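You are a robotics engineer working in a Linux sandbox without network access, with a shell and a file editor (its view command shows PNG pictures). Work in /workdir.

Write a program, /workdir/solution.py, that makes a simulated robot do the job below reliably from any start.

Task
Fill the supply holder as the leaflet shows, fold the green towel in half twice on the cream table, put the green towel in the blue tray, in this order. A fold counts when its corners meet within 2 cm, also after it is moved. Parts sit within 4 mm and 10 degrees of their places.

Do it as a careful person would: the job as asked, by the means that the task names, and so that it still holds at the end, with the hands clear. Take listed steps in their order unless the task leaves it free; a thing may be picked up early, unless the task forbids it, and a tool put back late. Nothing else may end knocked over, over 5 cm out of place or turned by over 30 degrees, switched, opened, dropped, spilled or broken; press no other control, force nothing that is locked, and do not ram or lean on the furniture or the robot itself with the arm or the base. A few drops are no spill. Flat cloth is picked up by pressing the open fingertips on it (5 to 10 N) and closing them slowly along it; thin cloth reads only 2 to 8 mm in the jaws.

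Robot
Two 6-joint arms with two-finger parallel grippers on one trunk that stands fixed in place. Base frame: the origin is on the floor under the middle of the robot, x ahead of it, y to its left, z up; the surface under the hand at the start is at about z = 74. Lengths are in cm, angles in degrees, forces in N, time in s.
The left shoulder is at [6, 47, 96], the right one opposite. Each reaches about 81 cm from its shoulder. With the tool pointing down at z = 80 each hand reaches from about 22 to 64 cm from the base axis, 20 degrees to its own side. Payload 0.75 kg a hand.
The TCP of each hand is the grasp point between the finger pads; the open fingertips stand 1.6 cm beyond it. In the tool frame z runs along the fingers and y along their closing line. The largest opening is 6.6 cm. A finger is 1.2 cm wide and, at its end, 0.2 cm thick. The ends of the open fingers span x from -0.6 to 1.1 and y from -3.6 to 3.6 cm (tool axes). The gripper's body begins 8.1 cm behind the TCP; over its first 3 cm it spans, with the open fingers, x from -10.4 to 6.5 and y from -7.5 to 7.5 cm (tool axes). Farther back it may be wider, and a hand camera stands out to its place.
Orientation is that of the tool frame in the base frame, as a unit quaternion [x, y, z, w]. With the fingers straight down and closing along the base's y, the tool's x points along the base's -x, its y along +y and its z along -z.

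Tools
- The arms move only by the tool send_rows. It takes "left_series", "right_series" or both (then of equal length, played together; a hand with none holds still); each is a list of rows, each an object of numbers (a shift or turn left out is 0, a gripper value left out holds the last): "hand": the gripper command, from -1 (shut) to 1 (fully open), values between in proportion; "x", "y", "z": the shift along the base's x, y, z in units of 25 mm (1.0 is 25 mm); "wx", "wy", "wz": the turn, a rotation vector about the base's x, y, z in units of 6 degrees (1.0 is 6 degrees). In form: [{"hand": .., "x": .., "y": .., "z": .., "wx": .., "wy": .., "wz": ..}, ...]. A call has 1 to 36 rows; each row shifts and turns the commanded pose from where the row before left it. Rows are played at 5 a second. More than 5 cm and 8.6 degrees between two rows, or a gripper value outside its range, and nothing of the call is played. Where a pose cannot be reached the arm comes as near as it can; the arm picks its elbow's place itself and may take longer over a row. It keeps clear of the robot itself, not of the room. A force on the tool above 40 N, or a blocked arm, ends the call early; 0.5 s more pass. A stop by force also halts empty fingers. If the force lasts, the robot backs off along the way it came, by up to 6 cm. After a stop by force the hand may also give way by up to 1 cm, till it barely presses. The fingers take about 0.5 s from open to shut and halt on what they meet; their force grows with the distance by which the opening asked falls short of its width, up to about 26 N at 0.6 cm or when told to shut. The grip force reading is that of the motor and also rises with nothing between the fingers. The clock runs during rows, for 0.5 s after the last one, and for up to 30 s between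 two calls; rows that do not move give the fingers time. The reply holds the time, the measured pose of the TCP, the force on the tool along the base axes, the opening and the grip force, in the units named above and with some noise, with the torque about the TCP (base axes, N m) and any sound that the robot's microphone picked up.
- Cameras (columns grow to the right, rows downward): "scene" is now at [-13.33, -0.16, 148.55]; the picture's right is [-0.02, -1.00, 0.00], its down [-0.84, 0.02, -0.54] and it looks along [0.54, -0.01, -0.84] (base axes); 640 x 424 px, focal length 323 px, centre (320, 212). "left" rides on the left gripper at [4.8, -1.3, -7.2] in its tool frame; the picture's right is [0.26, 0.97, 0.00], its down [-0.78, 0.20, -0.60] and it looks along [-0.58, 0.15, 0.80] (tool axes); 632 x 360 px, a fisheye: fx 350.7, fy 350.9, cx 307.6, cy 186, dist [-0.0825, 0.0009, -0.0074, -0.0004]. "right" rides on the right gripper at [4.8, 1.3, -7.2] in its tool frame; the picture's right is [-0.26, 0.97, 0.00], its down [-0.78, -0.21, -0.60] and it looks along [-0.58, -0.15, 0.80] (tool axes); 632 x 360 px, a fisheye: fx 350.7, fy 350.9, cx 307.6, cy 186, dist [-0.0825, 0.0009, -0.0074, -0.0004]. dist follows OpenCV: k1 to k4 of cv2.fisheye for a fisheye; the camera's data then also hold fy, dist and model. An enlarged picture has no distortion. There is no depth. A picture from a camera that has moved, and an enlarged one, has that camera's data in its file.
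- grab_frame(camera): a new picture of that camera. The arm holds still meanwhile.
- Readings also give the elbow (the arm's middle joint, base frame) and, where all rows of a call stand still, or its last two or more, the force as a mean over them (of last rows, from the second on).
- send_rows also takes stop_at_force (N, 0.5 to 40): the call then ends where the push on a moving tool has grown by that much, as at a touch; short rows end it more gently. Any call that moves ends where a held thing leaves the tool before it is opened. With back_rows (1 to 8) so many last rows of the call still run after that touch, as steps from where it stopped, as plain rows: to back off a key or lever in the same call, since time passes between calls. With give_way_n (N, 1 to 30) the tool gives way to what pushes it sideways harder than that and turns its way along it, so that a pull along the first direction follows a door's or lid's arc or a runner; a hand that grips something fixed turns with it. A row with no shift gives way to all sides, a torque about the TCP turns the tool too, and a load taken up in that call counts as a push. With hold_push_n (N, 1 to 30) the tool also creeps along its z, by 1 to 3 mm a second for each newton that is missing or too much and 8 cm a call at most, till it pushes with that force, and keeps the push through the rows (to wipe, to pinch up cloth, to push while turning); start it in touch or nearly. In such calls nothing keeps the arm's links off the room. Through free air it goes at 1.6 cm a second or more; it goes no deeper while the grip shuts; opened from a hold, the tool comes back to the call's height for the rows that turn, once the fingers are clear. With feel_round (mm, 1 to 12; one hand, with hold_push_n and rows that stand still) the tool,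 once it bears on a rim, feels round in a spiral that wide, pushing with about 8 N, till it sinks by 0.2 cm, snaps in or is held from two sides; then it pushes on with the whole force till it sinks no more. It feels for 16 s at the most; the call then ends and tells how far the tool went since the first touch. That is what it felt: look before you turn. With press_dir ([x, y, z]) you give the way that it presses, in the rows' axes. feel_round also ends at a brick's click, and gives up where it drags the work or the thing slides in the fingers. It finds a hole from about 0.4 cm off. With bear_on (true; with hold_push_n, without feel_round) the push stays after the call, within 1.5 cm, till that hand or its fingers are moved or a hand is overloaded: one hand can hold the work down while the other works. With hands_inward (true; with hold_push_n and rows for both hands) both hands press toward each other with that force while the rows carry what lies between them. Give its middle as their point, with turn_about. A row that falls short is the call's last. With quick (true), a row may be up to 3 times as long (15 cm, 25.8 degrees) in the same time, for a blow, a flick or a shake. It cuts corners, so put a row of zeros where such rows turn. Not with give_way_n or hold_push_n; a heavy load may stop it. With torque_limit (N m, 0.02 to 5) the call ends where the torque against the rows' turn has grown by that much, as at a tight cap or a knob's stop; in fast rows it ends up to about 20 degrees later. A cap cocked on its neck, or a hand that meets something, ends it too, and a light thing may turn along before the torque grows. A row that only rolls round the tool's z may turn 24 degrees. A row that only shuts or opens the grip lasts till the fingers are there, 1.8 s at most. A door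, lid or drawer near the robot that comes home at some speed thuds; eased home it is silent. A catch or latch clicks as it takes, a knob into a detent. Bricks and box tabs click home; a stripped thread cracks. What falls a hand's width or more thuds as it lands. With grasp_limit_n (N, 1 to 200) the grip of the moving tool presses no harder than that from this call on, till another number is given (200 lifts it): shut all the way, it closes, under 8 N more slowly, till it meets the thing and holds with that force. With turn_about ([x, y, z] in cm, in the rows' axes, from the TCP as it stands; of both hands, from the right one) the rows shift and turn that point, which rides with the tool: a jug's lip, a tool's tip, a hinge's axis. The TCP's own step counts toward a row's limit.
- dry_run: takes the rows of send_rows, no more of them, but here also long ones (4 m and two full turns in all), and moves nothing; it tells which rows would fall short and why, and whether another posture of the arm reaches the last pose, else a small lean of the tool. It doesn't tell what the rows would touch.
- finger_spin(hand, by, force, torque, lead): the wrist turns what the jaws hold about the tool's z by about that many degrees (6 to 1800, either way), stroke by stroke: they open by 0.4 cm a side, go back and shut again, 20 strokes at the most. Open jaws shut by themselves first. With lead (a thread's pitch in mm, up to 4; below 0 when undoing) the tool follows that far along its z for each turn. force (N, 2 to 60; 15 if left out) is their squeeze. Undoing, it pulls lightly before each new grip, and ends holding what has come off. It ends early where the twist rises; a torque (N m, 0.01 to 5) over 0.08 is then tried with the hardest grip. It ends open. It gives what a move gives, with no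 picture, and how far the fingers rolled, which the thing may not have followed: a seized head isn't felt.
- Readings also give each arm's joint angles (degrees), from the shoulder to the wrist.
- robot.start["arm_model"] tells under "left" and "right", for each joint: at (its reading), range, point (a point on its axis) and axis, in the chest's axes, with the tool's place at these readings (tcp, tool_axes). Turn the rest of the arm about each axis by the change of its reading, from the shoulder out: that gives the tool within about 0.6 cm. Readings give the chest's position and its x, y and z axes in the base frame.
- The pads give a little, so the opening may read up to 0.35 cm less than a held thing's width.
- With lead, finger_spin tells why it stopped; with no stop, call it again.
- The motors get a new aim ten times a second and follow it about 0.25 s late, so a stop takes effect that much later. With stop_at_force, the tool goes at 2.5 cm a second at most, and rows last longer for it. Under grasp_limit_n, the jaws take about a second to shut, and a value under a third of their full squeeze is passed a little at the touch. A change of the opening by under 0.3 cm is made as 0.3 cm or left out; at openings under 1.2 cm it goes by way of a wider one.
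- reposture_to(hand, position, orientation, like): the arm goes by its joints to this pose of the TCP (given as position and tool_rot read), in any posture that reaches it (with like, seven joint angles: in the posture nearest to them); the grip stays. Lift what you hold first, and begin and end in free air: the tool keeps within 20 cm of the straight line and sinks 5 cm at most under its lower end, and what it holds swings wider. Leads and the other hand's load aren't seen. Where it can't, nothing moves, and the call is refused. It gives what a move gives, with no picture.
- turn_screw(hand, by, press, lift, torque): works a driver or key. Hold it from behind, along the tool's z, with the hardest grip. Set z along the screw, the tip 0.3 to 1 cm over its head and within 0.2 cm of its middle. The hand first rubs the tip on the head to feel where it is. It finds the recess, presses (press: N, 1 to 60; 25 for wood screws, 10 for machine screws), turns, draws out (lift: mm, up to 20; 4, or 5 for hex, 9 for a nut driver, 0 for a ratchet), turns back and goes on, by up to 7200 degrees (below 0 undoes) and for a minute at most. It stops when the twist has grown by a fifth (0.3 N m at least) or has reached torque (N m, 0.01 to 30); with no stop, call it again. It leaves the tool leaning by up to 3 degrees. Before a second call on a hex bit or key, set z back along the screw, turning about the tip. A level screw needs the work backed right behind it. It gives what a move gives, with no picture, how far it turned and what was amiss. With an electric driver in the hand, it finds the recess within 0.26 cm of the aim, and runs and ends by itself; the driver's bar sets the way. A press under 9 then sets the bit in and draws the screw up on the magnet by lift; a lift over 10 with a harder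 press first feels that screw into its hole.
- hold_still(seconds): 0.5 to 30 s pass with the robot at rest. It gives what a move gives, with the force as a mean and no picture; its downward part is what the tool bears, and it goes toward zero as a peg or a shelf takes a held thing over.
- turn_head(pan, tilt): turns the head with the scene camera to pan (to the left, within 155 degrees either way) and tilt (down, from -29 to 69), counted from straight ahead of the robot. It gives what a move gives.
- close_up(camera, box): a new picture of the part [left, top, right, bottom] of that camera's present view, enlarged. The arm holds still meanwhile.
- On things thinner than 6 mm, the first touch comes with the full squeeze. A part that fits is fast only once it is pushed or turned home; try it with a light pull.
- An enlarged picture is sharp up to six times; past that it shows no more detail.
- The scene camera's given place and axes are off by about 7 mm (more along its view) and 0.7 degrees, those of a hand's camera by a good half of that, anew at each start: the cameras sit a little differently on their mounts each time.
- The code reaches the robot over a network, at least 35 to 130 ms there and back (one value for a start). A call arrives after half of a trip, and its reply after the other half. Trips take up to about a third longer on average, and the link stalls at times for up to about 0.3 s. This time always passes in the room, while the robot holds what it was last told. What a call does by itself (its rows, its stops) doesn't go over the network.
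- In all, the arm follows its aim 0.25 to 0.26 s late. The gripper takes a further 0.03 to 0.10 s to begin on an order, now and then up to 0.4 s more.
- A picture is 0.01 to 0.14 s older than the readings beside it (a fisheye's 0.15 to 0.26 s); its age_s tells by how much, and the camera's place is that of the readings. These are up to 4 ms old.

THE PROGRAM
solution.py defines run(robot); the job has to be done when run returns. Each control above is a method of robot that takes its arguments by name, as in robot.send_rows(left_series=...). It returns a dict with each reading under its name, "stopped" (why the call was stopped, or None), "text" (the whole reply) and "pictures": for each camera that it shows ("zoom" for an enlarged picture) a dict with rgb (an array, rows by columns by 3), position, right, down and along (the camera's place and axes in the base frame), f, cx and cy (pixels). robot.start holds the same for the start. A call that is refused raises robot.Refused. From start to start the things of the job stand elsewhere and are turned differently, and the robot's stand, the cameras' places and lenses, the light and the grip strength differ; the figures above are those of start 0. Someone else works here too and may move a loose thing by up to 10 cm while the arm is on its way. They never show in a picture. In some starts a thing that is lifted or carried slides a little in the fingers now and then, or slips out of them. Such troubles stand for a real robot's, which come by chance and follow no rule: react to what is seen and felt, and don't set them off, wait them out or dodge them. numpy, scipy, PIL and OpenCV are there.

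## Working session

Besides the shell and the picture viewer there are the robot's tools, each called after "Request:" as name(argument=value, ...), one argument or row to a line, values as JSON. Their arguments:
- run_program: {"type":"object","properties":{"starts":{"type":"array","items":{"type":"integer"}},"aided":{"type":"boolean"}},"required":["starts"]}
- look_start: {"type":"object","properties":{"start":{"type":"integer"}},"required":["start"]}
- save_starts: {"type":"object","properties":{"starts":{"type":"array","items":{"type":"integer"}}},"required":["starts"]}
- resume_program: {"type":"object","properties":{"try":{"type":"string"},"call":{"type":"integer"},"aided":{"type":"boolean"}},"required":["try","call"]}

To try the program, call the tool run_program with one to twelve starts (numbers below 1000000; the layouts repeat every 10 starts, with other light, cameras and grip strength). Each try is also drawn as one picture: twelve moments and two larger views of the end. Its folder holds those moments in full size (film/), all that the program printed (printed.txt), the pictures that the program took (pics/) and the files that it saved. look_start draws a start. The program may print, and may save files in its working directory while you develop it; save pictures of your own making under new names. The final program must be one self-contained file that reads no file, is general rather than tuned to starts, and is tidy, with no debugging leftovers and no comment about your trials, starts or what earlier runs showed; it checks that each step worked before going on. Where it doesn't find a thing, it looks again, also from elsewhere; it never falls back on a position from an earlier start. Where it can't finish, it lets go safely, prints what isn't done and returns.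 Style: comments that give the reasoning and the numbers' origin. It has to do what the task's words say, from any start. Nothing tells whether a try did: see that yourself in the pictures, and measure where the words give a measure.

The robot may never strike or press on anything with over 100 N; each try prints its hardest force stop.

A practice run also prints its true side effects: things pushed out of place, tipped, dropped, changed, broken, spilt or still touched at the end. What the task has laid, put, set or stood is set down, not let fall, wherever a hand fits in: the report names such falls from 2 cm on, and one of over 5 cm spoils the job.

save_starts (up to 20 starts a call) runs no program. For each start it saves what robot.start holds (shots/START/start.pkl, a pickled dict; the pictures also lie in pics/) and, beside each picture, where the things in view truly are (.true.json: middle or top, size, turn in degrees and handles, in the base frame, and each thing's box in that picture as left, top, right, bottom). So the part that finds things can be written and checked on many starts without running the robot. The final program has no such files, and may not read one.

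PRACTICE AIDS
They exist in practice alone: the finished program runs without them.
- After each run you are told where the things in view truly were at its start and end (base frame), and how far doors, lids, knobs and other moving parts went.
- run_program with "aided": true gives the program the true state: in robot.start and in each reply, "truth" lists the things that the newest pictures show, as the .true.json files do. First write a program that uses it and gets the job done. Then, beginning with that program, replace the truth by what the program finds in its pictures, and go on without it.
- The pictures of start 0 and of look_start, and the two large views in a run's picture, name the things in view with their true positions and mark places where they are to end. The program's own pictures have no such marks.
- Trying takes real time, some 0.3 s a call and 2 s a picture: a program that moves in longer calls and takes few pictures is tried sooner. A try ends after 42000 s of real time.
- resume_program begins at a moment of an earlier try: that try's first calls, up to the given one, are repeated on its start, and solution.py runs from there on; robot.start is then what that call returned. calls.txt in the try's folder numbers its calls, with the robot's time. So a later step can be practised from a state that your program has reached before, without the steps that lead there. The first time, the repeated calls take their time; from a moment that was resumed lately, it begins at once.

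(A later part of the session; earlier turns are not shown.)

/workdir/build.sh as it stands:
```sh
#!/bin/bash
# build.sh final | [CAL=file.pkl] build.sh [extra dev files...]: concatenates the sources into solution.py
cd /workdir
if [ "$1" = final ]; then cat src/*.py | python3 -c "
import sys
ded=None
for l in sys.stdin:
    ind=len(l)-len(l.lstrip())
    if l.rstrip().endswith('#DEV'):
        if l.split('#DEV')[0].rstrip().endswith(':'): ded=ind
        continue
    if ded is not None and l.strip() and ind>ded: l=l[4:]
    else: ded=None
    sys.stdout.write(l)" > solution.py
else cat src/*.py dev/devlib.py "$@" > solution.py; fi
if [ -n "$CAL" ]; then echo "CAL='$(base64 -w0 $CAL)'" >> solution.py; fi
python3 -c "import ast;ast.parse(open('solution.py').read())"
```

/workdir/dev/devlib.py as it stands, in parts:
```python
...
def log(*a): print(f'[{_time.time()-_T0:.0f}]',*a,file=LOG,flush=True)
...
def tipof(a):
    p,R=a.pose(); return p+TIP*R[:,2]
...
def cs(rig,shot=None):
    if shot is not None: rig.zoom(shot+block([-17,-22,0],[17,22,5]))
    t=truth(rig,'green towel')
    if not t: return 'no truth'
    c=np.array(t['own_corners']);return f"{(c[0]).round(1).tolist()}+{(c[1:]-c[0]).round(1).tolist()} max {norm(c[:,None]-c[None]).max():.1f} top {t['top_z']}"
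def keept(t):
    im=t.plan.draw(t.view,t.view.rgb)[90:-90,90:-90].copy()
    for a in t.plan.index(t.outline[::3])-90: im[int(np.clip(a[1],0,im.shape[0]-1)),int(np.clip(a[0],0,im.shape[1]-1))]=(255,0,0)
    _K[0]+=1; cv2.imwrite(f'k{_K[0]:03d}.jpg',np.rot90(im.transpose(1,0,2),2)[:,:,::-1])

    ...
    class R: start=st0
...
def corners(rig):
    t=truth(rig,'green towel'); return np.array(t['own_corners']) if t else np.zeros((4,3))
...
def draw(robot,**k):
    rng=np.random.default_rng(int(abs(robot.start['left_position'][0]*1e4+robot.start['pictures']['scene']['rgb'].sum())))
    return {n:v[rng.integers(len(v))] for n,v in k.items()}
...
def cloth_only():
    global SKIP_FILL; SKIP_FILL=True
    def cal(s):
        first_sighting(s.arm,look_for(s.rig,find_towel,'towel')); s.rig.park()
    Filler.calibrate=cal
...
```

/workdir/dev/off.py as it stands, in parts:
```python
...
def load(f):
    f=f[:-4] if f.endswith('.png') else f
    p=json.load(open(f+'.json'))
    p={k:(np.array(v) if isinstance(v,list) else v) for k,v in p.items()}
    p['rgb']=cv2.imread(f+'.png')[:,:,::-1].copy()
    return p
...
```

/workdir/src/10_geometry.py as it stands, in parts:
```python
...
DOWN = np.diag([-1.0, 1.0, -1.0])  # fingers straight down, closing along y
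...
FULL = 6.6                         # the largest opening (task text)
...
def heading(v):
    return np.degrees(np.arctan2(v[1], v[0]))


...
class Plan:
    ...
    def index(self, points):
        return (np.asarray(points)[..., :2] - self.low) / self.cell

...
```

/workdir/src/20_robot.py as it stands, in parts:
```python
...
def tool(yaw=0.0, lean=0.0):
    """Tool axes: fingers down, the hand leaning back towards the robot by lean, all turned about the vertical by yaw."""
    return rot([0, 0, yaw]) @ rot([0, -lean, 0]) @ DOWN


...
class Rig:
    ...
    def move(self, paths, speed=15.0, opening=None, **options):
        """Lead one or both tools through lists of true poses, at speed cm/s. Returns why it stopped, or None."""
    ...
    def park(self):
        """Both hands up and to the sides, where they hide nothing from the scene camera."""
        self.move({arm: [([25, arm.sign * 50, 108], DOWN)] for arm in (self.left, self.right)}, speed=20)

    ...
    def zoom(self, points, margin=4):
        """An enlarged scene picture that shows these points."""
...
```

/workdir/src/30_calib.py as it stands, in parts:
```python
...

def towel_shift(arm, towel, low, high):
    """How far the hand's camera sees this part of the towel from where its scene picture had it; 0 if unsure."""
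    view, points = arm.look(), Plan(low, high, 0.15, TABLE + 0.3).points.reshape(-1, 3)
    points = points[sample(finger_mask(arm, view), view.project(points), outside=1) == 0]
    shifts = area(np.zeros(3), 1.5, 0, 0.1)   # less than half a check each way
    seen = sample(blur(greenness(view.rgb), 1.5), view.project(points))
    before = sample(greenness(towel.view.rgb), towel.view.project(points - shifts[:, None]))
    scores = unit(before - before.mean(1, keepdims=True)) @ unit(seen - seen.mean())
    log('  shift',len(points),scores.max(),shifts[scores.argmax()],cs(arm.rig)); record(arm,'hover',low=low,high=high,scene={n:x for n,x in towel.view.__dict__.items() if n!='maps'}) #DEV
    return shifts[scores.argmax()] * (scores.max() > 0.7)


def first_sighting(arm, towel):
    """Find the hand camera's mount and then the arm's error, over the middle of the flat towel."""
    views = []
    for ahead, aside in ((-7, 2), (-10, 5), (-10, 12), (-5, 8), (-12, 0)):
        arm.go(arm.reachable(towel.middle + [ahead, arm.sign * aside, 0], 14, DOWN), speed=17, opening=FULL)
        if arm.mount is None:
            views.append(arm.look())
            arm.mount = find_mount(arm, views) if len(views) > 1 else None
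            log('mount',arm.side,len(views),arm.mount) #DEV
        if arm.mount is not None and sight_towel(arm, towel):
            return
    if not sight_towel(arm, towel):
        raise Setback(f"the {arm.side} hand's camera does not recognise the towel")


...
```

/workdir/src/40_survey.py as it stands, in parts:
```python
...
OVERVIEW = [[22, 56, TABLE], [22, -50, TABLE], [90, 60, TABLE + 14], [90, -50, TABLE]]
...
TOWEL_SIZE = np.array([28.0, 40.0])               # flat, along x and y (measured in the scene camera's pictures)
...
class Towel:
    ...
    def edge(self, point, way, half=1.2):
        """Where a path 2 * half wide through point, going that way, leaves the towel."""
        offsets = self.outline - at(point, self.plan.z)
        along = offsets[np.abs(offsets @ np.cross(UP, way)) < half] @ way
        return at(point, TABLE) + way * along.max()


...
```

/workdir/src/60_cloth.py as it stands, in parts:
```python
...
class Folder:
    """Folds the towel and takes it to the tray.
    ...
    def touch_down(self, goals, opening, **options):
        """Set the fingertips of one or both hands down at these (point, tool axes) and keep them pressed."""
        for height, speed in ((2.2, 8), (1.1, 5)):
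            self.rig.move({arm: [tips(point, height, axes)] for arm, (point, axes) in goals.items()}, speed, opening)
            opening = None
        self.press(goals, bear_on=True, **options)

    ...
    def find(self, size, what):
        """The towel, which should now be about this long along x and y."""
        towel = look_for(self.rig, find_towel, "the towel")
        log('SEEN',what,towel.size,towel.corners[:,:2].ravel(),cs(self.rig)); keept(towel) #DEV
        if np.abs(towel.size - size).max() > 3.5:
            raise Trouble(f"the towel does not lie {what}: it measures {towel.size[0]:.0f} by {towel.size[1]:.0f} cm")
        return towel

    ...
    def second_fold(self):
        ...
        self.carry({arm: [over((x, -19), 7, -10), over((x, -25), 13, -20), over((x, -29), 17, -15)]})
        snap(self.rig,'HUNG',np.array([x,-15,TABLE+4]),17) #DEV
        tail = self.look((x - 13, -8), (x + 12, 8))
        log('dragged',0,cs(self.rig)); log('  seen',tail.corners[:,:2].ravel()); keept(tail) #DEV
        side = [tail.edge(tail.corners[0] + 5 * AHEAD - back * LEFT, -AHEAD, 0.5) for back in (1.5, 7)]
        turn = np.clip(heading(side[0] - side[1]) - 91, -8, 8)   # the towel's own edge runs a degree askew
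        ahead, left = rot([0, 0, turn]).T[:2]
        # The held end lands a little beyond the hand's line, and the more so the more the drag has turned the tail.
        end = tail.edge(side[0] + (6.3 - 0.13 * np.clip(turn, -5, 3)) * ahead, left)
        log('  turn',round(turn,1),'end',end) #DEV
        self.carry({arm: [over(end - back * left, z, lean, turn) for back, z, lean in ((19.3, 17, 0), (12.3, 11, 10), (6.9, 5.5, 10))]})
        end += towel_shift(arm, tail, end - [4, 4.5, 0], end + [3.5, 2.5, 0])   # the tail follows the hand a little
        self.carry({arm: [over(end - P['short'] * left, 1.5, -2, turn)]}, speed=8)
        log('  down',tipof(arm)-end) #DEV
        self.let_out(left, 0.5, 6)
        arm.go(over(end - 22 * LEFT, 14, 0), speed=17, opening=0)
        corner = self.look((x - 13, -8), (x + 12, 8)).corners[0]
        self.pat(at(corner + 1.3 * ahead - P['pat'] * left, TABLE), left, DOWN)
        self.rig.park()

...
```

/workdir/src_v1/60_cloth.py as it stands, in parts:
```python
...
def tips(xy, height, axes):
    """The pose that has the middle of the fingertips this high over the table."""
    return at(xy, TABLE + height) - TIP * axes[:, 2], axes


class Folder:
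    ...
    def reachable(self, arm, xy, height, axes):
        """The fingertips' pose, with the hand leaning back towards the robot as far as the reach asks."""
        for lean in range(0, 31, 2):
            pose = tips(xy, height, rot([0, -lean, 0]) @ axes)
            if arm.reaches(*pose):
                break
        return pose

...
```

View /tmp/h.jpg

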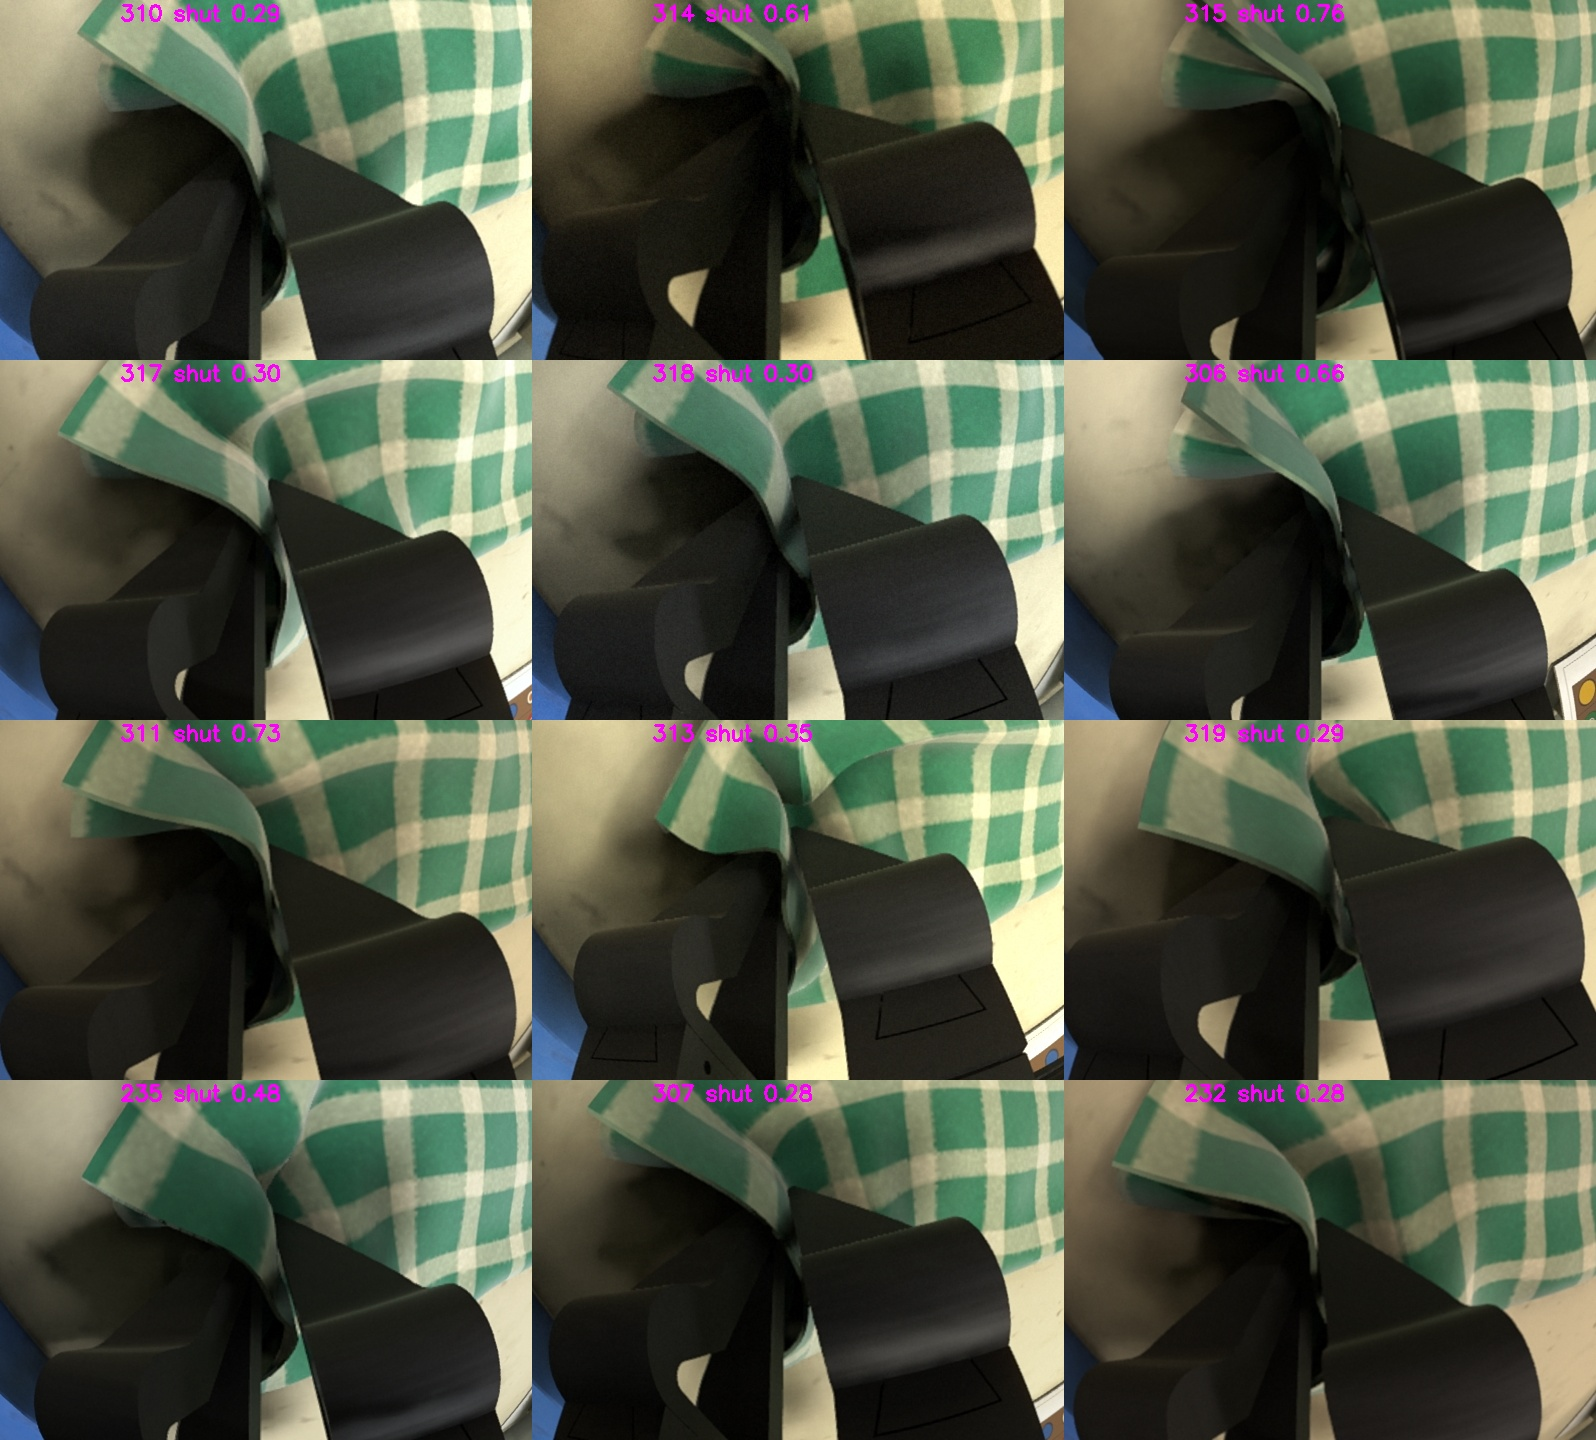

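```bash
cd /workdir; cat > dev/t_sw.py <<'E'
import pickle,numpy as np,glob,sys,re
from scipy.spatial.transform import Rotation as Ro
np.set_printoptions(precision=2,suppress=True,linewidth=220)
for n in sys.argv[1:]:
  for d in sorted(glob.glob(f'runs/{n}_*')):
    try: R=pickle.load(open(d+'/rec.pkl','rb'))
    except: continue
    L=open(d+'/log.txt').read().split('\n'); g=lambda p:next((l for l in L if p in l),'')
    a,b=R[0],R[1]; tip=lambda r:r['view']['tcp']+1.6*r['view']['tool'][:,2]
    rv=lambda r:Ro.from_matrix(r['view']['tool']@np.diag([-1,1,-1])).as_rotvec(degrees=True)
    c=a['corners']; e=a['edge']
    dr=re.search(r'\+\[(\[.*?\]), (\[.*?\]), (\[.*?\])\]',g('dragged')); x0=re.search(r'\[([\d.-]+), ([\d.-]+)',g('dragged')[6:])
    print(d[5:8],d[-3:],'dx %.1f'%(c[2,0]-c[1,0]),'lev',(tip(a)-e)[:2],'drift',(tip(b)-tip(a))[:2],'rot',rv(a),rv(b),'C1',(b['corners'][1]-c[1]),'C2',(b['corners'][2]-c[2]),'C0',(b['corners'][0]-c[0])[:2],'swing %.1f'%(float(x0.group(1))-c[0,0]),dr.group(3))
E
python3 dev/t_sw.py 073 074 075
```

```text
073 230 dx 0.5 lev [0.  2.3] drift [0.95 3.04] rot [ 1.82  0.01 -0.22] [ 8.76 -1.47 -0.99] C1 [3.3 1.3 3.1] C2 [4. 2. 0.] C0 [-0.3 -0.8] swing -1.8 [0.3, -1.3, -0.1]
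073 232 dx 0.2 lev [0.07 2.37] drift [0.78 3.41] rot [ 1.59 -0.12 -0.79] [ 8.88 -1.22 -0.99] C1 [2.4 1.9 3.1] C2 [3.6 1.2 0. ] C0 [-0.3 -0.4] swing -2.1 [0.0, -1.2, -0.1]
073 233 dx 0.5 lev [0.11 2.57] drift [1.16 3.02] rot [ 1.93 -0.14 -0.68] [ 8.85 -1.59 -1.75] C1 [3.4 1.6 2.8] C2 [4.6 2.3 0. ] C0 [-0.4 -0.8] swing -2.9 [0.6, -1.2, -0.1]
073 235 dx 1.1 lev [0.05 2.42] drift [1.13 3.14] rot [ 1.56 -0.17  0.4 ] [ 9.14 -1.7  -0.53] C1 [3.2 1.5 2.7] C2 [4.6 2.4 0. ] C0 [-0.4 -0.6] swing -4.5 [0.9, -0.7, -0.2]
073 237 dx 0.3 lev [-0.12  2.36] drift [0.92 3.14] rot [ 1.59 -0.17 -1.02] [ 8.73 -1.16 -1.72] C1 [3.2 1.6 2.2] C2 [ 4.1  2.2 -0.1] C0 [-0.2 -0.3] swing -2.2 [0.2, -1.0, -0.1]
073 238 dx 0.6 lev [-0.01  2.3 ] drift [1.   2.98] rot [ 1.32  0.04 -0.66] [ 6.48 -1.69 -0.6 ] C1 [1.7 2.  3.2] C2 [3.5 2.  0. ] C0 [-0.3 -0.5] swing -2.1 [0.6, -1.1, -0.1]
073 244 dx 0.8 lev [-0.15  2.41] drift [0.77 3.38] rot [ 1.85  0.03 -0.49] [ 9.14 -1.03 -0.85] C1 [1.7 2.2 3. ] C2 [3.5 2.4 0. ] C0 [-0.3 -0.2] swing -2.5 [0.4, -1.2, -0.1]
073 246 dx 1.1 lev [0.03 2.5 ] drift [0.79 3.23] rot [ 1.57  0.12 -1.23] [ 8.52 -1.19 -2.  ] C1 [3.  1.7 2.6] C2 [4.5 2.4 0.7] C0 [-0.4 -0.4] swing -1.7 [0.5, -1.2, -0.1]
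074 300 dx 0.4 lev [0.03 2.55] drift [0.77 3.09] rot [ 1.9  -0.02  0.66] [10.08 -1.07  0.22] C1 [1.6 2.  3.2] C2 [3.7 2.3 0. ] C0 [-0.3 -0.5] swing -1.7 [0.4, -1.2, -0.1]
074 301 dx 0.6 lev [0.14 2.59] drift [0.64 3.34] rot [ 1.6  -0.31  0.56] [ 9.34 -1.1   0.38] C1 [2.4 1.8 3.1] C2 [3.4 2.1 1.4] C0 [-0.3 -0.5] swing -1.3 [0.4, -1.2, -0.1]
074 302 dx 0.4 lev [0.28 2.67] drift [0.6  3.28] rot [ 1.62 -0.63  0.15] [ 9.83 -1.51 -0.04] C1 [1.9 1.2 2.9] C2 [3.3 1.1 0. ] C0 [-0.4 -0.4] swing -2.2 [0.3, -1.2, -0.1]
074 303 dx 0.8 lev [-0.11  2.53] drift [0.86 2.94] rot [ 1.75 -0.03 -0.02] [ 9.55 -0.72 -0.38] C1 [2.1 1.9 3. ] C2 [3.7 2.2 0. ] C0 [-0.3 -0.5] swing -1.7 [0.5, -1.2, -0.1]
074 304 dx 0.5 lev [0.07 2.52] drift [0.61 3.33] rot [ 1.8  -0.31 -0.28] [10.01 -1.06 -0.42] C1 [1.8 2.1 3.2] C2 [3.1 2.2 1. ] C0 [-0.2 -0.2] swing -1.8 [0.5, -1.3, -0.1]
074 305 dx 0.6 lev [0.1  2.48] drift [0.74 3.22] rot [ 1.47 -0.32 -0.18] [ 9.41 -1.05 -0.75] C1 [3.2 1.4 2.5] C2 [3.8 2.2 0.7] C0 [-0.2 -0.6] swing -1.8 [0.2, -1.3, 0.0]
074 306 dx 0.6 lev [0.09 2.59] drift [0.77 3.01] rot [ 1.85 -0.45  0.1 ] [ 9.84 -1.19 -0.57] C1 [1.7 2.7 3.6] C2 [3.2 2.2 0.3] C0 [-0.3 -0.5] swing -1.8 [0.3, -1.2, -0.1]
074 307 dx 0.3 lev [0.09 2.46] drift [0.87 3.03] rot [ 1.51 -0.77 -0.02] [ 9.1  -1.46 -0.81] C1 [2.  1.6 3.1] C2 [3.2 1.4 0.1] C0 [-0.4 -0.3] swing -2.3 [0.1, -1.2, -0.1]
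075 310 dx 0.6 lev [0.19 2.51] drift [0.63 3.14] rot [ 1.81 -0.68 -0.46] [ 9.65 -1.43 -0.78] C1 [1.4 2.2 3.2] C2 [3.3 2.3 0. ] C0 [-0.4 -0.2] swing -2.5 [0.3, -1.2, -0.1]
075 311 dx 0.5 lev [0.16 2.53] drift [0.52 3.19] rot [ 1.61 -0.61  0.09] [ 9.44 -1.04 -0.  ] C1 [2.3 1.9 3. ] C2 [3.1 2.1 1.6] C0 [-0.4 -0.6] swing -3.0 [1.2, -0.3, -0.2]
075 313 dx 1.0 lev [0.21 2.6 ] drift [0.46 3.38] rot [ 1.87 -0.48 -0.32] [ 9.6  -0.83 -0.68] C1 [3.2 2.3 3. ] C2 [3.5 2.7 0. ] C0 [-0.7 -0.8] swing -3.9 [1.5, -0.6, -0.1]
075 314 dx 1.1 lev [0.11 2.46] drift [0.42 3.22] rot [ 1.61 -0.41 -0.29] [ 9.62 -0.8  -0.39] C1 [1.1 2.9 3.5] C2 [2.9 2.4 0.1] C0 [-0.4 -0.3] swing -1.7 [0.4, -1.3, -0.1]
075 315 dx 0.7 lev [0.11 2.51] drift [0.55 3.04] rot [ 1.77 -0.23 -0.36] [ 9.61 -0.72 -0.48] C1 [1.3 2.8 3.6] C2 [3.  2.  0.6] C0 [-0.1 -0.5] swing -1.6 [0.4, -1.4, -0.1]
075 317 dx 0.3 lev [0.08 2.47] drift [0.76 3.14] rot [ 1.74 -0.26 -0.19] [ 9.76 -1.51 -0.44] C1 [2.3 1.2 2.7] C2 [ 3.9  1.5 -0.1] C0 [-0.4 -0.4] swing -2.0 [0.2, -0.8, -0.2]
075 318 dx 0.5 lev [0.2  2.67] drift [0.64 3.38] rot [ 1.7  -0.26 -0.59] [10.14 -1.42 -0.53] C1 [1.6 2.1 3. ] C2 [3.5 2.5 0. ] C0 [-0.4  0. ] swing -3.3 [0.5, -1.1, -0.1]
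075 319 dx 0.9 lev [0.16 2.72] drift [0.97 3.27] rot [ 1.72 -0.35 -1.34] [10.03 -1.83 -2.37] C1 [3.4 2.4 4.6] C2 [3.8 2.7 0. ] C0 [-0.5 -0.6] swing -5.5 [1.1, -0.8, -0.2]
```

```bash
cd /workdir; python3 - <<'E'
import re
s=open('src/30_calib.py').read()
a=s.index('def towel_shift'); b=s.index('def first_sighting')
open('src/30_calib.py','w').write(s[:a]+s[b:])
s=open('src/60_cloth.py').read()
s=s.replace("        end += towel_shift(arm, tail, end - [4, 4.5, 0], end + [3.5, 2.5, 0])   # the tail follows the hand a little\n","")
s=s.replace("log('SEEN',what,towel.size,towel.corners[:,:2].ravel(),cs(self.rig)); keept(towel) #DEV","log('SEEN',what,towel.size,towel.corners[:,:2].ravel(),cs(self.rig)); keept(towel); scene(self.rig,what,towel.view) #DEV")
open('src/60_cloth.py','w').write(s)
open('dev/devlib.py','a').write('''
SCN=[]
def scene(rig,name,v):
    SCN.append(dict(name=name,corners=corners(rig),tip=tipof(rig.right),view={n:x for n,x in v.__dict__.items() if n!='maps'})); _pickle.dump(SCN,open('scn.pkl','wb'))
''')
E
cat > dev/exp46.py <<'E'
_run=run; _ff=Folder.first_fold
def ff(self):
    _ff(self)
    strip=self.find(TOWEL_SIZE/[2,1],'before ironing'); ahead,left=strip.axes.T[:2]
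    def spot(y): return strip.edge(strip.middle+y*left,-ahead,3)+P['iron']*ahead
    self.rig.move({arm:[([32,arm.sign*38,98],DOWN)] for arm in self.arms},17,FULL)
    for ys in ((14,-5),(9.5,-9.5),(5,-14)):
        goals={arm:(spot(y),arm.reachable(spot(y),2,tool(heading(ahead)))[1]) for arm,y in zip(self.arms,ys)}
        self.rig.move({arm:[tips(p,5,R)] for arm,(p,R) in goals.items()},17)
        self.touch_down(goals,None,hold_push_n=12)
        self.rig.zoom(OVERVIEW); log('IRON down',[(tipof(a)-goals[a][0]) for a in self.arms],cs(self.rig))
        self.rig.move({arm:[tips(p,5,R)] for arm,(p,R) in goals.items()},12)
        self.rig.zoom(OVERVIEW); log('IRON up',cs(self.rig))
    self.rig.move({arm:[([32,arm.sign*38,98],DOWN)] for arm in self.arms},17); self.rig.park()
Folder.first_fold=ff
def run(robot):
    global P; cloth_only()
    P=draw(robot,iron=[12.6,13.3],short=[3.9],pin2=[5.3],wind2=[0.3],thick2=[0.11],pat=[1.8],d=[2.5],pin=[6.0],wind=[1.5],pats=[(-6.3,)]); log('VAR',{k:P[k] for k in('iron',)})
    _run(robot)
E
sed -i 's/(6.3 - 0.13 \* np.clip/(6.15 - 0.13 * np.clip/' src/60_cloth.py; ./build.sh dev/exp46.py && python3 dev/mock.py
```

```text
All done.
mock ok, calls 124
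```

Request:
run_program(
  starts=[311,313,314,319,310,303,307,235],
  aided=true,
)

```text
start 311: the program ran to its end; ended at 205 s after 167 calls; force stops 0; side effects: none; picture: runs/076_start311/film.png
truly, at the start (base frame, cm): green wire spool middle [42.2, 47.9, 75.5], turned -106.0 degrees; red wire spool middle [43.5, 39.5, 75.5], turned 169.0 degrees; black wire spool middle [41.1, 29.8, 75.5], turned 156.0 degrees; glue bottle middle [32.7, 34.9, 77.9], turned -107.0 degrees; blue fuse jar middle [29.2, 43.0, 76.1], turned 176.0 degrees; yellow grease pot middle [32.2, 53.2, 75.6], turned 138.0 degrees; green towel middle [50.4, 0.6, 74.1], its own corners [[35.0, 20.6, 74.1], [37.2, -19.4, 74.1], [64.9, -19.0, 74.1], [62.7, 21.1, 74.1]], 100% lying open; cream table top [60.0, 1.5, 74.0], turned -90.0 degrees; towel tray top [45.0, -33.0, 74.4], turned -90.0 degrees; blue tray middle [45.0, -33.0, 75.7], turned -90.0 degrees; leaflet middle [76.0, 32.2, 87.3], turned -95.0 degrees
truly, at the end (base frame, cm): green wire spool middle [42.2, 47.9, 75.5], turned -106.0 degrees; red wire spool middle [43.5, 39.5, 75.5], turned 169.0 degrees; black wire spool middle [41.1, 29.8, 75.5], turned 156.0 degrees; glue bottle middle [32.7, 34.9, 77.9], turned -107.0 degrees; blue fuse jar middle [29.2, 43.0, 76.1], turned 176.0 degrees; yellow grease pot middle [32.2, 53.2, 75.6], turned 138.0 degrees; green towel middle [42.3, -35.6, 75.7], its own corners [[32.6, -39.2, 74.5], [31.4, -39.2, 77.6], [31.6, -38.4, 77.8], [48.0, -41.7, 74.6]], 22% lying open; cream table top [60.0, 1.5, 74.0], turned -90.0 degrees; towel tray top [45.0, -33.0, 74.4], turned -90.0 degrees; blue tray middle [45.0, -33.0, 75.7], turned -90.0 degrees
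All done.

start 313: the program ran to its end; ended at 208 s after 167 calls; force stops 0; side effects: none; picture: runs/076_start313/film.png
truly, at the start (base frame, cm): green wire spool middle [32.6, 54.3, 75.5], turned -175.0 degrees; red wire spool middle [37.7, 35.2, 75.5], turned -91.0 degrees; black wire spool middle [39.2, 27.8, 75.5], turned 89.0 degrees; glue bottle middle [47.2, 51.1, 77.9], turned -42.0 degrees; blue fuse jar middle [44.4, 42.1, 76.1], turned -132.0 degrees; yellow grease pot middle [30.3, 42.2, 75.6], turned -99.0 degrees; green towel middle [46.2, -1.3, 74.1], its own corners [[30.3, 18.3, 74.1], [33.5, -21.7, 74.1], [61.2, -20.5, 74.1], [58.0, 19.5, 74.1]], 100% lying open; cream table top [60.0, 1.5, 74.0], turned -90.0 degrees; towel tray top [45.0, -33.0, 74.4], turned -90.0 degrees; blue tray middle [45.0, -33.0, 75.7], turned -90.0 degrees
truly, at the end (base frame, cm): green wire spool middle [32.6, 54.3, 75.5], turned -175.0 degrees; red wire spool middle [37.7, 35.2, 75.5], turned -91.0 degrees; black wire spool middle [39.2, 27.8, 75.5], turned 89.0 degrees; glue bottle middle [47.2, 51.1, 77.9], turned -42.0 degrees; blue fuse jar middle [44.4, 42.1, 76.1], turned -132.0 degrees; yellow grease pot middle [30.3, 42.2, 75.6], turned -99.0 degrees; green towel middle [44.3, -33.6, 74.9], its own corners [[34.6, -40.0, 74.5], [35.1, -40.5, 74.7], [35.4, -40.3, 74.9], [35.9, -39.8, 74.5]], 27% lying open; cream table top [60.0, 1.5, 74.0], turned -90.0 degrees; towel tray top [45.0, -33.0, 74.4], turned -90.0 degrees; blue tray middle [45.0, -33.0, 75.7], turned -90.0 degrees
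All done.

start 314: the program ran to its end; ended at 201 s after 168 calls; force stops 0; side effects: none; picture: runs/076_start314/film.png
truly, at the start (base frame, cm): green wire spool middle [44.1, 29.9, 75.5], turned 84.0 degrees; red wire spool middle [34.8, 27.6, 75.5], turned 148.0 degrees; black wire spool middle [34.0, 43.8, 75.5], turned 72.0 degrees; glue bottle middle [42.9, 53.7, 77.9], turned -149.0 degrees; blue fuse jar middle [55.1, 51.4, 76.1], turned 86.0 degrees; yellow grease pot middle [30.4, 36.1, 75.6], turned 148.0 degrees; green towel middle [47.6, -1.1, 74.1], its own corners [[31.8, 18.6, 74.1], [34.8, -21.4, 74.1], [62.5, -20.4, 74.1], [59.5, 19.6, 74.1]], 100% lying open; cream table top [60.0, 1.5, 74.0], turned -90.0 degrees; towel tray top [45.0, -33.0, 74.4], turned -90.0 degrees; blue tray middle [45.0, -33.0, 75.7], turned -90.0 degrees
truly, at the end (base frame, cm): green wire spool middle [44.1, 29.9, 75.5], turned 84.0 degrees; red wire spool middle [34.8, 27.6, 75.5], turned 148.0 degrees; black wire spool middle [34.0, 43.8, 75.5], turned 72.0 degrees; glue bottle middle [42.9, 53.7, 77.9], turned -149.0 degrees; blue fuse jar middle [55.1, 51.4, 76.1], turned 86.0 degrees; yellow grease pot middle [30.4, 36.1, 75.6], turned 148.0 degrees; green towel middle [47.7, -35.3, 75.6], its own corners [[36.0, -39.6, 74.5], [37.4, -40.6, 75.0], [36.5, -39.1, 75.6], [50.8, -40.5, 74.6]], 24% lying open; cream table top [60.0, 1.5, 74.0], turned -90.0 degrees; towel tray top [45.0, -33.0, 74.4], turned -90.0 degrees; blue tray middle [45.0, -33.0, 75.7], turned -90.0 degrees
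All done.

start 319: the program ran to its end; ended at 209 s after 168 calls; force stops 0; side effects: none; picture: runs/076_start319/film.png
truly, at the start (base frame, cm): green wire spool middle [34.6, 45.2, 75.5], turned -155.0 degrees; red wire spool middle [45.6, 41.2, 75.5], turned 103.0 degrees; black wire spool middle [43.0, 30.3, 75.5], turned 171.0 degrees; glue bottle middle [30.0, 38.4, 77.9], turned 22.0 degrees; blue fuse jar middle [39.7, 55.8, 76.1], turned 141.0 degrees; yellow grease pot middle [34.4, 28.7, 75.6], turned -28.0 degrees; green towel middle [44.9, -0.4, 74.1], its own corners [[27.9, 18.3, 74.1], [33.4, -21.4, 74.1], [60.9, -18.7, 74.1], [55.5, 21.0, 74.1]], 100% lying open; cream table top [60.0, 1.5, 74.0], turned -90.0 degrees; towel tray top [45.0, -33.0, 74.4], turned -90.0 degrees; blue tray middle [45.0, -33.0, 75.7], turned -90.0 degrees
truly, at the end (base frame, cm): green wire spool middle [34.6, 45.2, 75.5], turned -155.0 degrees; red wire spool middle [45.6, 41.2, 75.5], turned 103.0 degrees; black wire spool middle [43.0, 30.3, 75.5], turned 171.0 degrees; glue bottle middle [30.0, 38.4, 77.9], turned 22.0 degrees; blue fuse jar middle [39.7, 55.8, 76.1], turned 141.0 degrees; yellow grease pot middle [34.4, 28.7, 75.6], turned -28.0 degrees; green towel middle [45.3, -32.5, 74.9], its own corners [[37.7, -40.7, 74.5], [38.1, -41.5, 74.6], [37.9, -41.2, 74.8], [40.6, -37.7, 74.5]], 27% lying open; cream table top [60.0, 1.5, 74.0], turned -90.0 degrees; towel tray top [45.0, -33.0, 74.4], turned -90.0 degrees; blue tray middle [45.0, -33.0, 75.7], turned -90.0 degrees
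All done.

start 310: the program ran to its end; ended at 197 s after 167 calls; force stops 0; side effects: none; picture: runs/076_start310/film.png
truly, at the start (base frame, cm): green wire spool middle [43.4, 43.2, 75.5], turned -92.0 degrees; red wire spool middle [40.3, 54.5, 75.5], turned -176.0 degrees; black wire spool middle [36.3, 27.5, 75.5], turned -26.0 degrees; glue bottle middle [49.8, 50.3, 77.9], turned -51.0 degrees; blue fuse jar middle [36.3, 34.7, 76.1], turned -118.0 degrees; yellow grease pot middle [34.6, 42.6, 75.6], turned 12.0 degrees; green towel middle [42.1, 2.2, 74.1], its own corners [[26.1, 21.8, 74.1], [29.5, -18.2, 74.1], [57.2, -16.9, 74.1], [53.8, 23.1, 74.1]], 100% lying open; cream table top [60.0, 1.5, 74.0], turned -90.0 degrees; towel tray top [45.0, -33.0, 74.4], turned -90.0 degrees; blue tray middle [45.0, -33.0, 75.7], turned -90.0 degrees
truly, at the end (base frame, cm): green wire spool middle [43.4, 43.2, 75.5], turned -92.0 degrees; red wire spool middle [40.3, 54.5, 75.5], turned -176.0 degrees; black wire spool middle [36.3, 27.5, 75.5], turned -26.0 degrees; glue bottle middle [49.8, 50.3, 77.9], turned -51.0 degrees; blue fuse jar middle [36.3, 34.7, 76.1], turned -118.0 degrees; yellow grease pot middle [34.6, 42.6, 75.6], turned 12.0 degrees; green towel middle [45.6, -32.7, 74.9], its own corners [[36.8, -40.2, 74.5], [37.0, -40.4, 74.6], [36.9, -40.0, 75.5], [38.4, -38.8, 74.5]], 27% lying open; cream table top [60.0, 1.5, 74.0], turned -90.0 degrees; towel tray top [45.0, -33.0, 74.4], turned -90.0 degrees; blue tray middle [45.0, -33.0, 75.7], turned -90.0 degrees
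All done.

start 303: the program ran to its end; ended at 217 s after 167 calls; force stops 0; side effects: none; picture: runs/076_start303/film.png
truly, at the start (base frame, cm): green wire spool middle [32.6, 54.3, 75.5], turned -175.0 degrees; red wire spool middle [37.7, 35.2, 75.5], turned -91.0 degrees; black wire spool middle [39.2, 27.9, 75.5], turned 89.0 degrees; glue bottle middle [47.2, 51.1, 77.9], turned -42.0 degrees; blue fuse jar middle [44.4, 42.1, 76.1], turned -132.0 degrees; yellow grease pot middle [30.3, 42.2, 75.6], turned -99.0 degrees; green towel middle [46.2, -1.3, 74.1], its own corners [[30.3, 18.4, 74.1], [33.5, -21.6, 74.1], [61.2, -20.5, 74.1], [58.0, 19.5, 74.1]], 100% lying open; cream table top [60.0, 1.5, 74.0], turned -90.0 degrees; towel tray top [45.0, -33.0, 74.4], turned -90.0 degrees; leaflet middle [75.7, 21.2, 87.3], turned -91.0 degrees; blue tray middle [45.0, -33.0, 75.7], turned -90.0 degrees
truly, at the end (base frame, cm): green wire spool middle [32.6, 54.3, 75.5], turned -175.0 degrees; red wire spool middle [37.7, 35.2, 75.5], turned -91.0 degrees; black wire spool middle [39.2, 27.9, 75.5], turned 89.0 degrees; glue bottle middle [47.2, 51.1, 77.9], turned -42.0 degrees; blue fuse jar middle [44.4, 42.1, 76.1], turned -132.0 degrees; yellow grease pot middle [30.3, 42.2, 75.6], turned -99.0 degrees; green towel middle [46.2, -33.0, 74.9], its own corners [[36.6, -39.5, 74.5], [36.9, -39.8, 74.6], [36.7, -39.1, 75.5], [38.2, -39.1, 74.5]], 27% lying open; cream table top [60.0, 1.5, 74.0], turned -90.0 degrees; towel tray top [45.0, -33.0, 74.4], turned -90.0 degrees; blue tray middle [45.0, -33.0, 75.7], turned -90.0 degrees
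All done.

start 307: the program ran to its end; ended at 200 s after 174 calls; force stops 0; side effects: none; picture: runs/076_start307/film.png
truly, at the start (base frame, cm): green wire spool middle [46.6, 47.4, 75.5], turned 171.0 degrees; red wire spool middle [42.5, 29.0, 75.5], turned -100.0 degrees; black wire spool middle [51.5, 30.7, 75.5], turned -166.0 degrees; glue bottle middle [49.1, 37.0, 77.9], turned -175.0 degrees; blue fuse jar middle [42.7, 37.4, 76.1], turned 32.0 degrees; yellow grease pot middle [62.8, 51.9, 75.6], turned 32.0 degrees; green towel middle [52.9, -1.1, 74.1], its own corners [[37.3, 18.7, 74.1], [40.0, -21.3, 74.1], [67.6, -20.5, 74.1], [65.0, 19.5, 74.1]], 100% lying open; cream table top [70.0, 1.5, 74.0], turned -90.0 degrees; towel tray top [55.0, -33.0, 74.4], turned -90.0 degrees
truly, at the end (base frame, cm): green wire spool middle [46.6, 47.4, 75.5], turned 171.0 degrees; red wire spool middle [42.5, 29.0, 75.5], turned -100.0 degrees; black wire spool middle [51.5, 30.7, 75.5], turned -166.0 degrees; glue bottle middle [49.1, 37.0, 77.9], turned -175.0 degrees; blue fuse jar middle [42.7, 37.4, 76.1], turned 32.0 degrees; yellow grease pot middle [62.8, 51.9, 75.6], turned 32.0 degrees; green towel middle [55.6, -32.5, 74.9], its own corners [[47.2, -40.7, 74.5], [47.5, -40.8, 74.9], [47.4, -40.6, 75.1], [48.7, -40.1, 74.5]], 27% lying open; cream table top [70.0, 1.5, 74.0], turned -90.0 degrees; towel tray top [55.0, -33.0, 74.4], turned -90.0 degrees
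All done.

start 235: the program ran to its end; ended at 207 s after 167 calls; force stops 0; side effects: none; picture: runs/076_start235/film.png
truly, at the start (base frame, cm): green wire spool middle [48.8, 53.8, 75.5], turned -96.0 degrees; red wire spool middle [43.6, 30.4, 75.5], turned 112.0 degrees; black wire spool middle [36.6, 29.2, 75.5], turned -179.0 degrees; glue bottle middle [39.0, 47.2, 77.9], turned -130.0 degrees; blue fuse jar middle [27.7, 30.0, 76.1], turned -71.0 degrees; yellow grease pot middle [38.2, 39.0, 75.6], turned 31.0 degrees; green towel middle [50.7, 0.0, 74.1], its own corners [[35.8, 20.4, 74.1], [37.0, -19.7, 74.1], [64.7, -19.9, 74.1], [63.5, 20.2, 74.1]], 100% lying open; cream table top [60.0, 1.5, 74.0], turned -90.0 degrees; towel tray top [45.0, -33.0, 74.4], turned -90.0 degrees; blue tray middle [45.0, -33.0, 75.7], turned -90.0 degrees; leaflet middle [80.8, 35.4, 87.3], turned -95.0 degrees
truly, at the end (base frame, cm): green wire spool middle [48.8, 53.8, 75.5], turned -96.0 degrees; red wire spool middle [43.6, 30.4, 75.5], turned 112.0 degrees; black wire spool middle [36.6, 29.2, 75.5], turned -179.0 degrees; glue bottle middle [39.0, 47.2, 77.9], turned -130.0 degrees; blue fuse jar middle [27.7, 30.0, 76.1], turned -71.0 degrees; yellow grease pot middle [38.2, 39.0, 75.6], turned 31.0 degrees; green towel middle [45.5, -32.7, 74.9], its own corners [[37.2, -40.7, 74.5], [37.3, -40.7, 74.8], [37.3, -40.5, 75.1], [38.7, -40.1, 74.5]], 27% lying open; cream table top [60.0, 1.5, 74.0], turned -90.0 degrees; towel tray top [45.0, -33.0, 74.4], turned -90.0 degrees; blue tray middle [45.0, -33.0, 75.7], turned -90.0 degrees
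All done.
```

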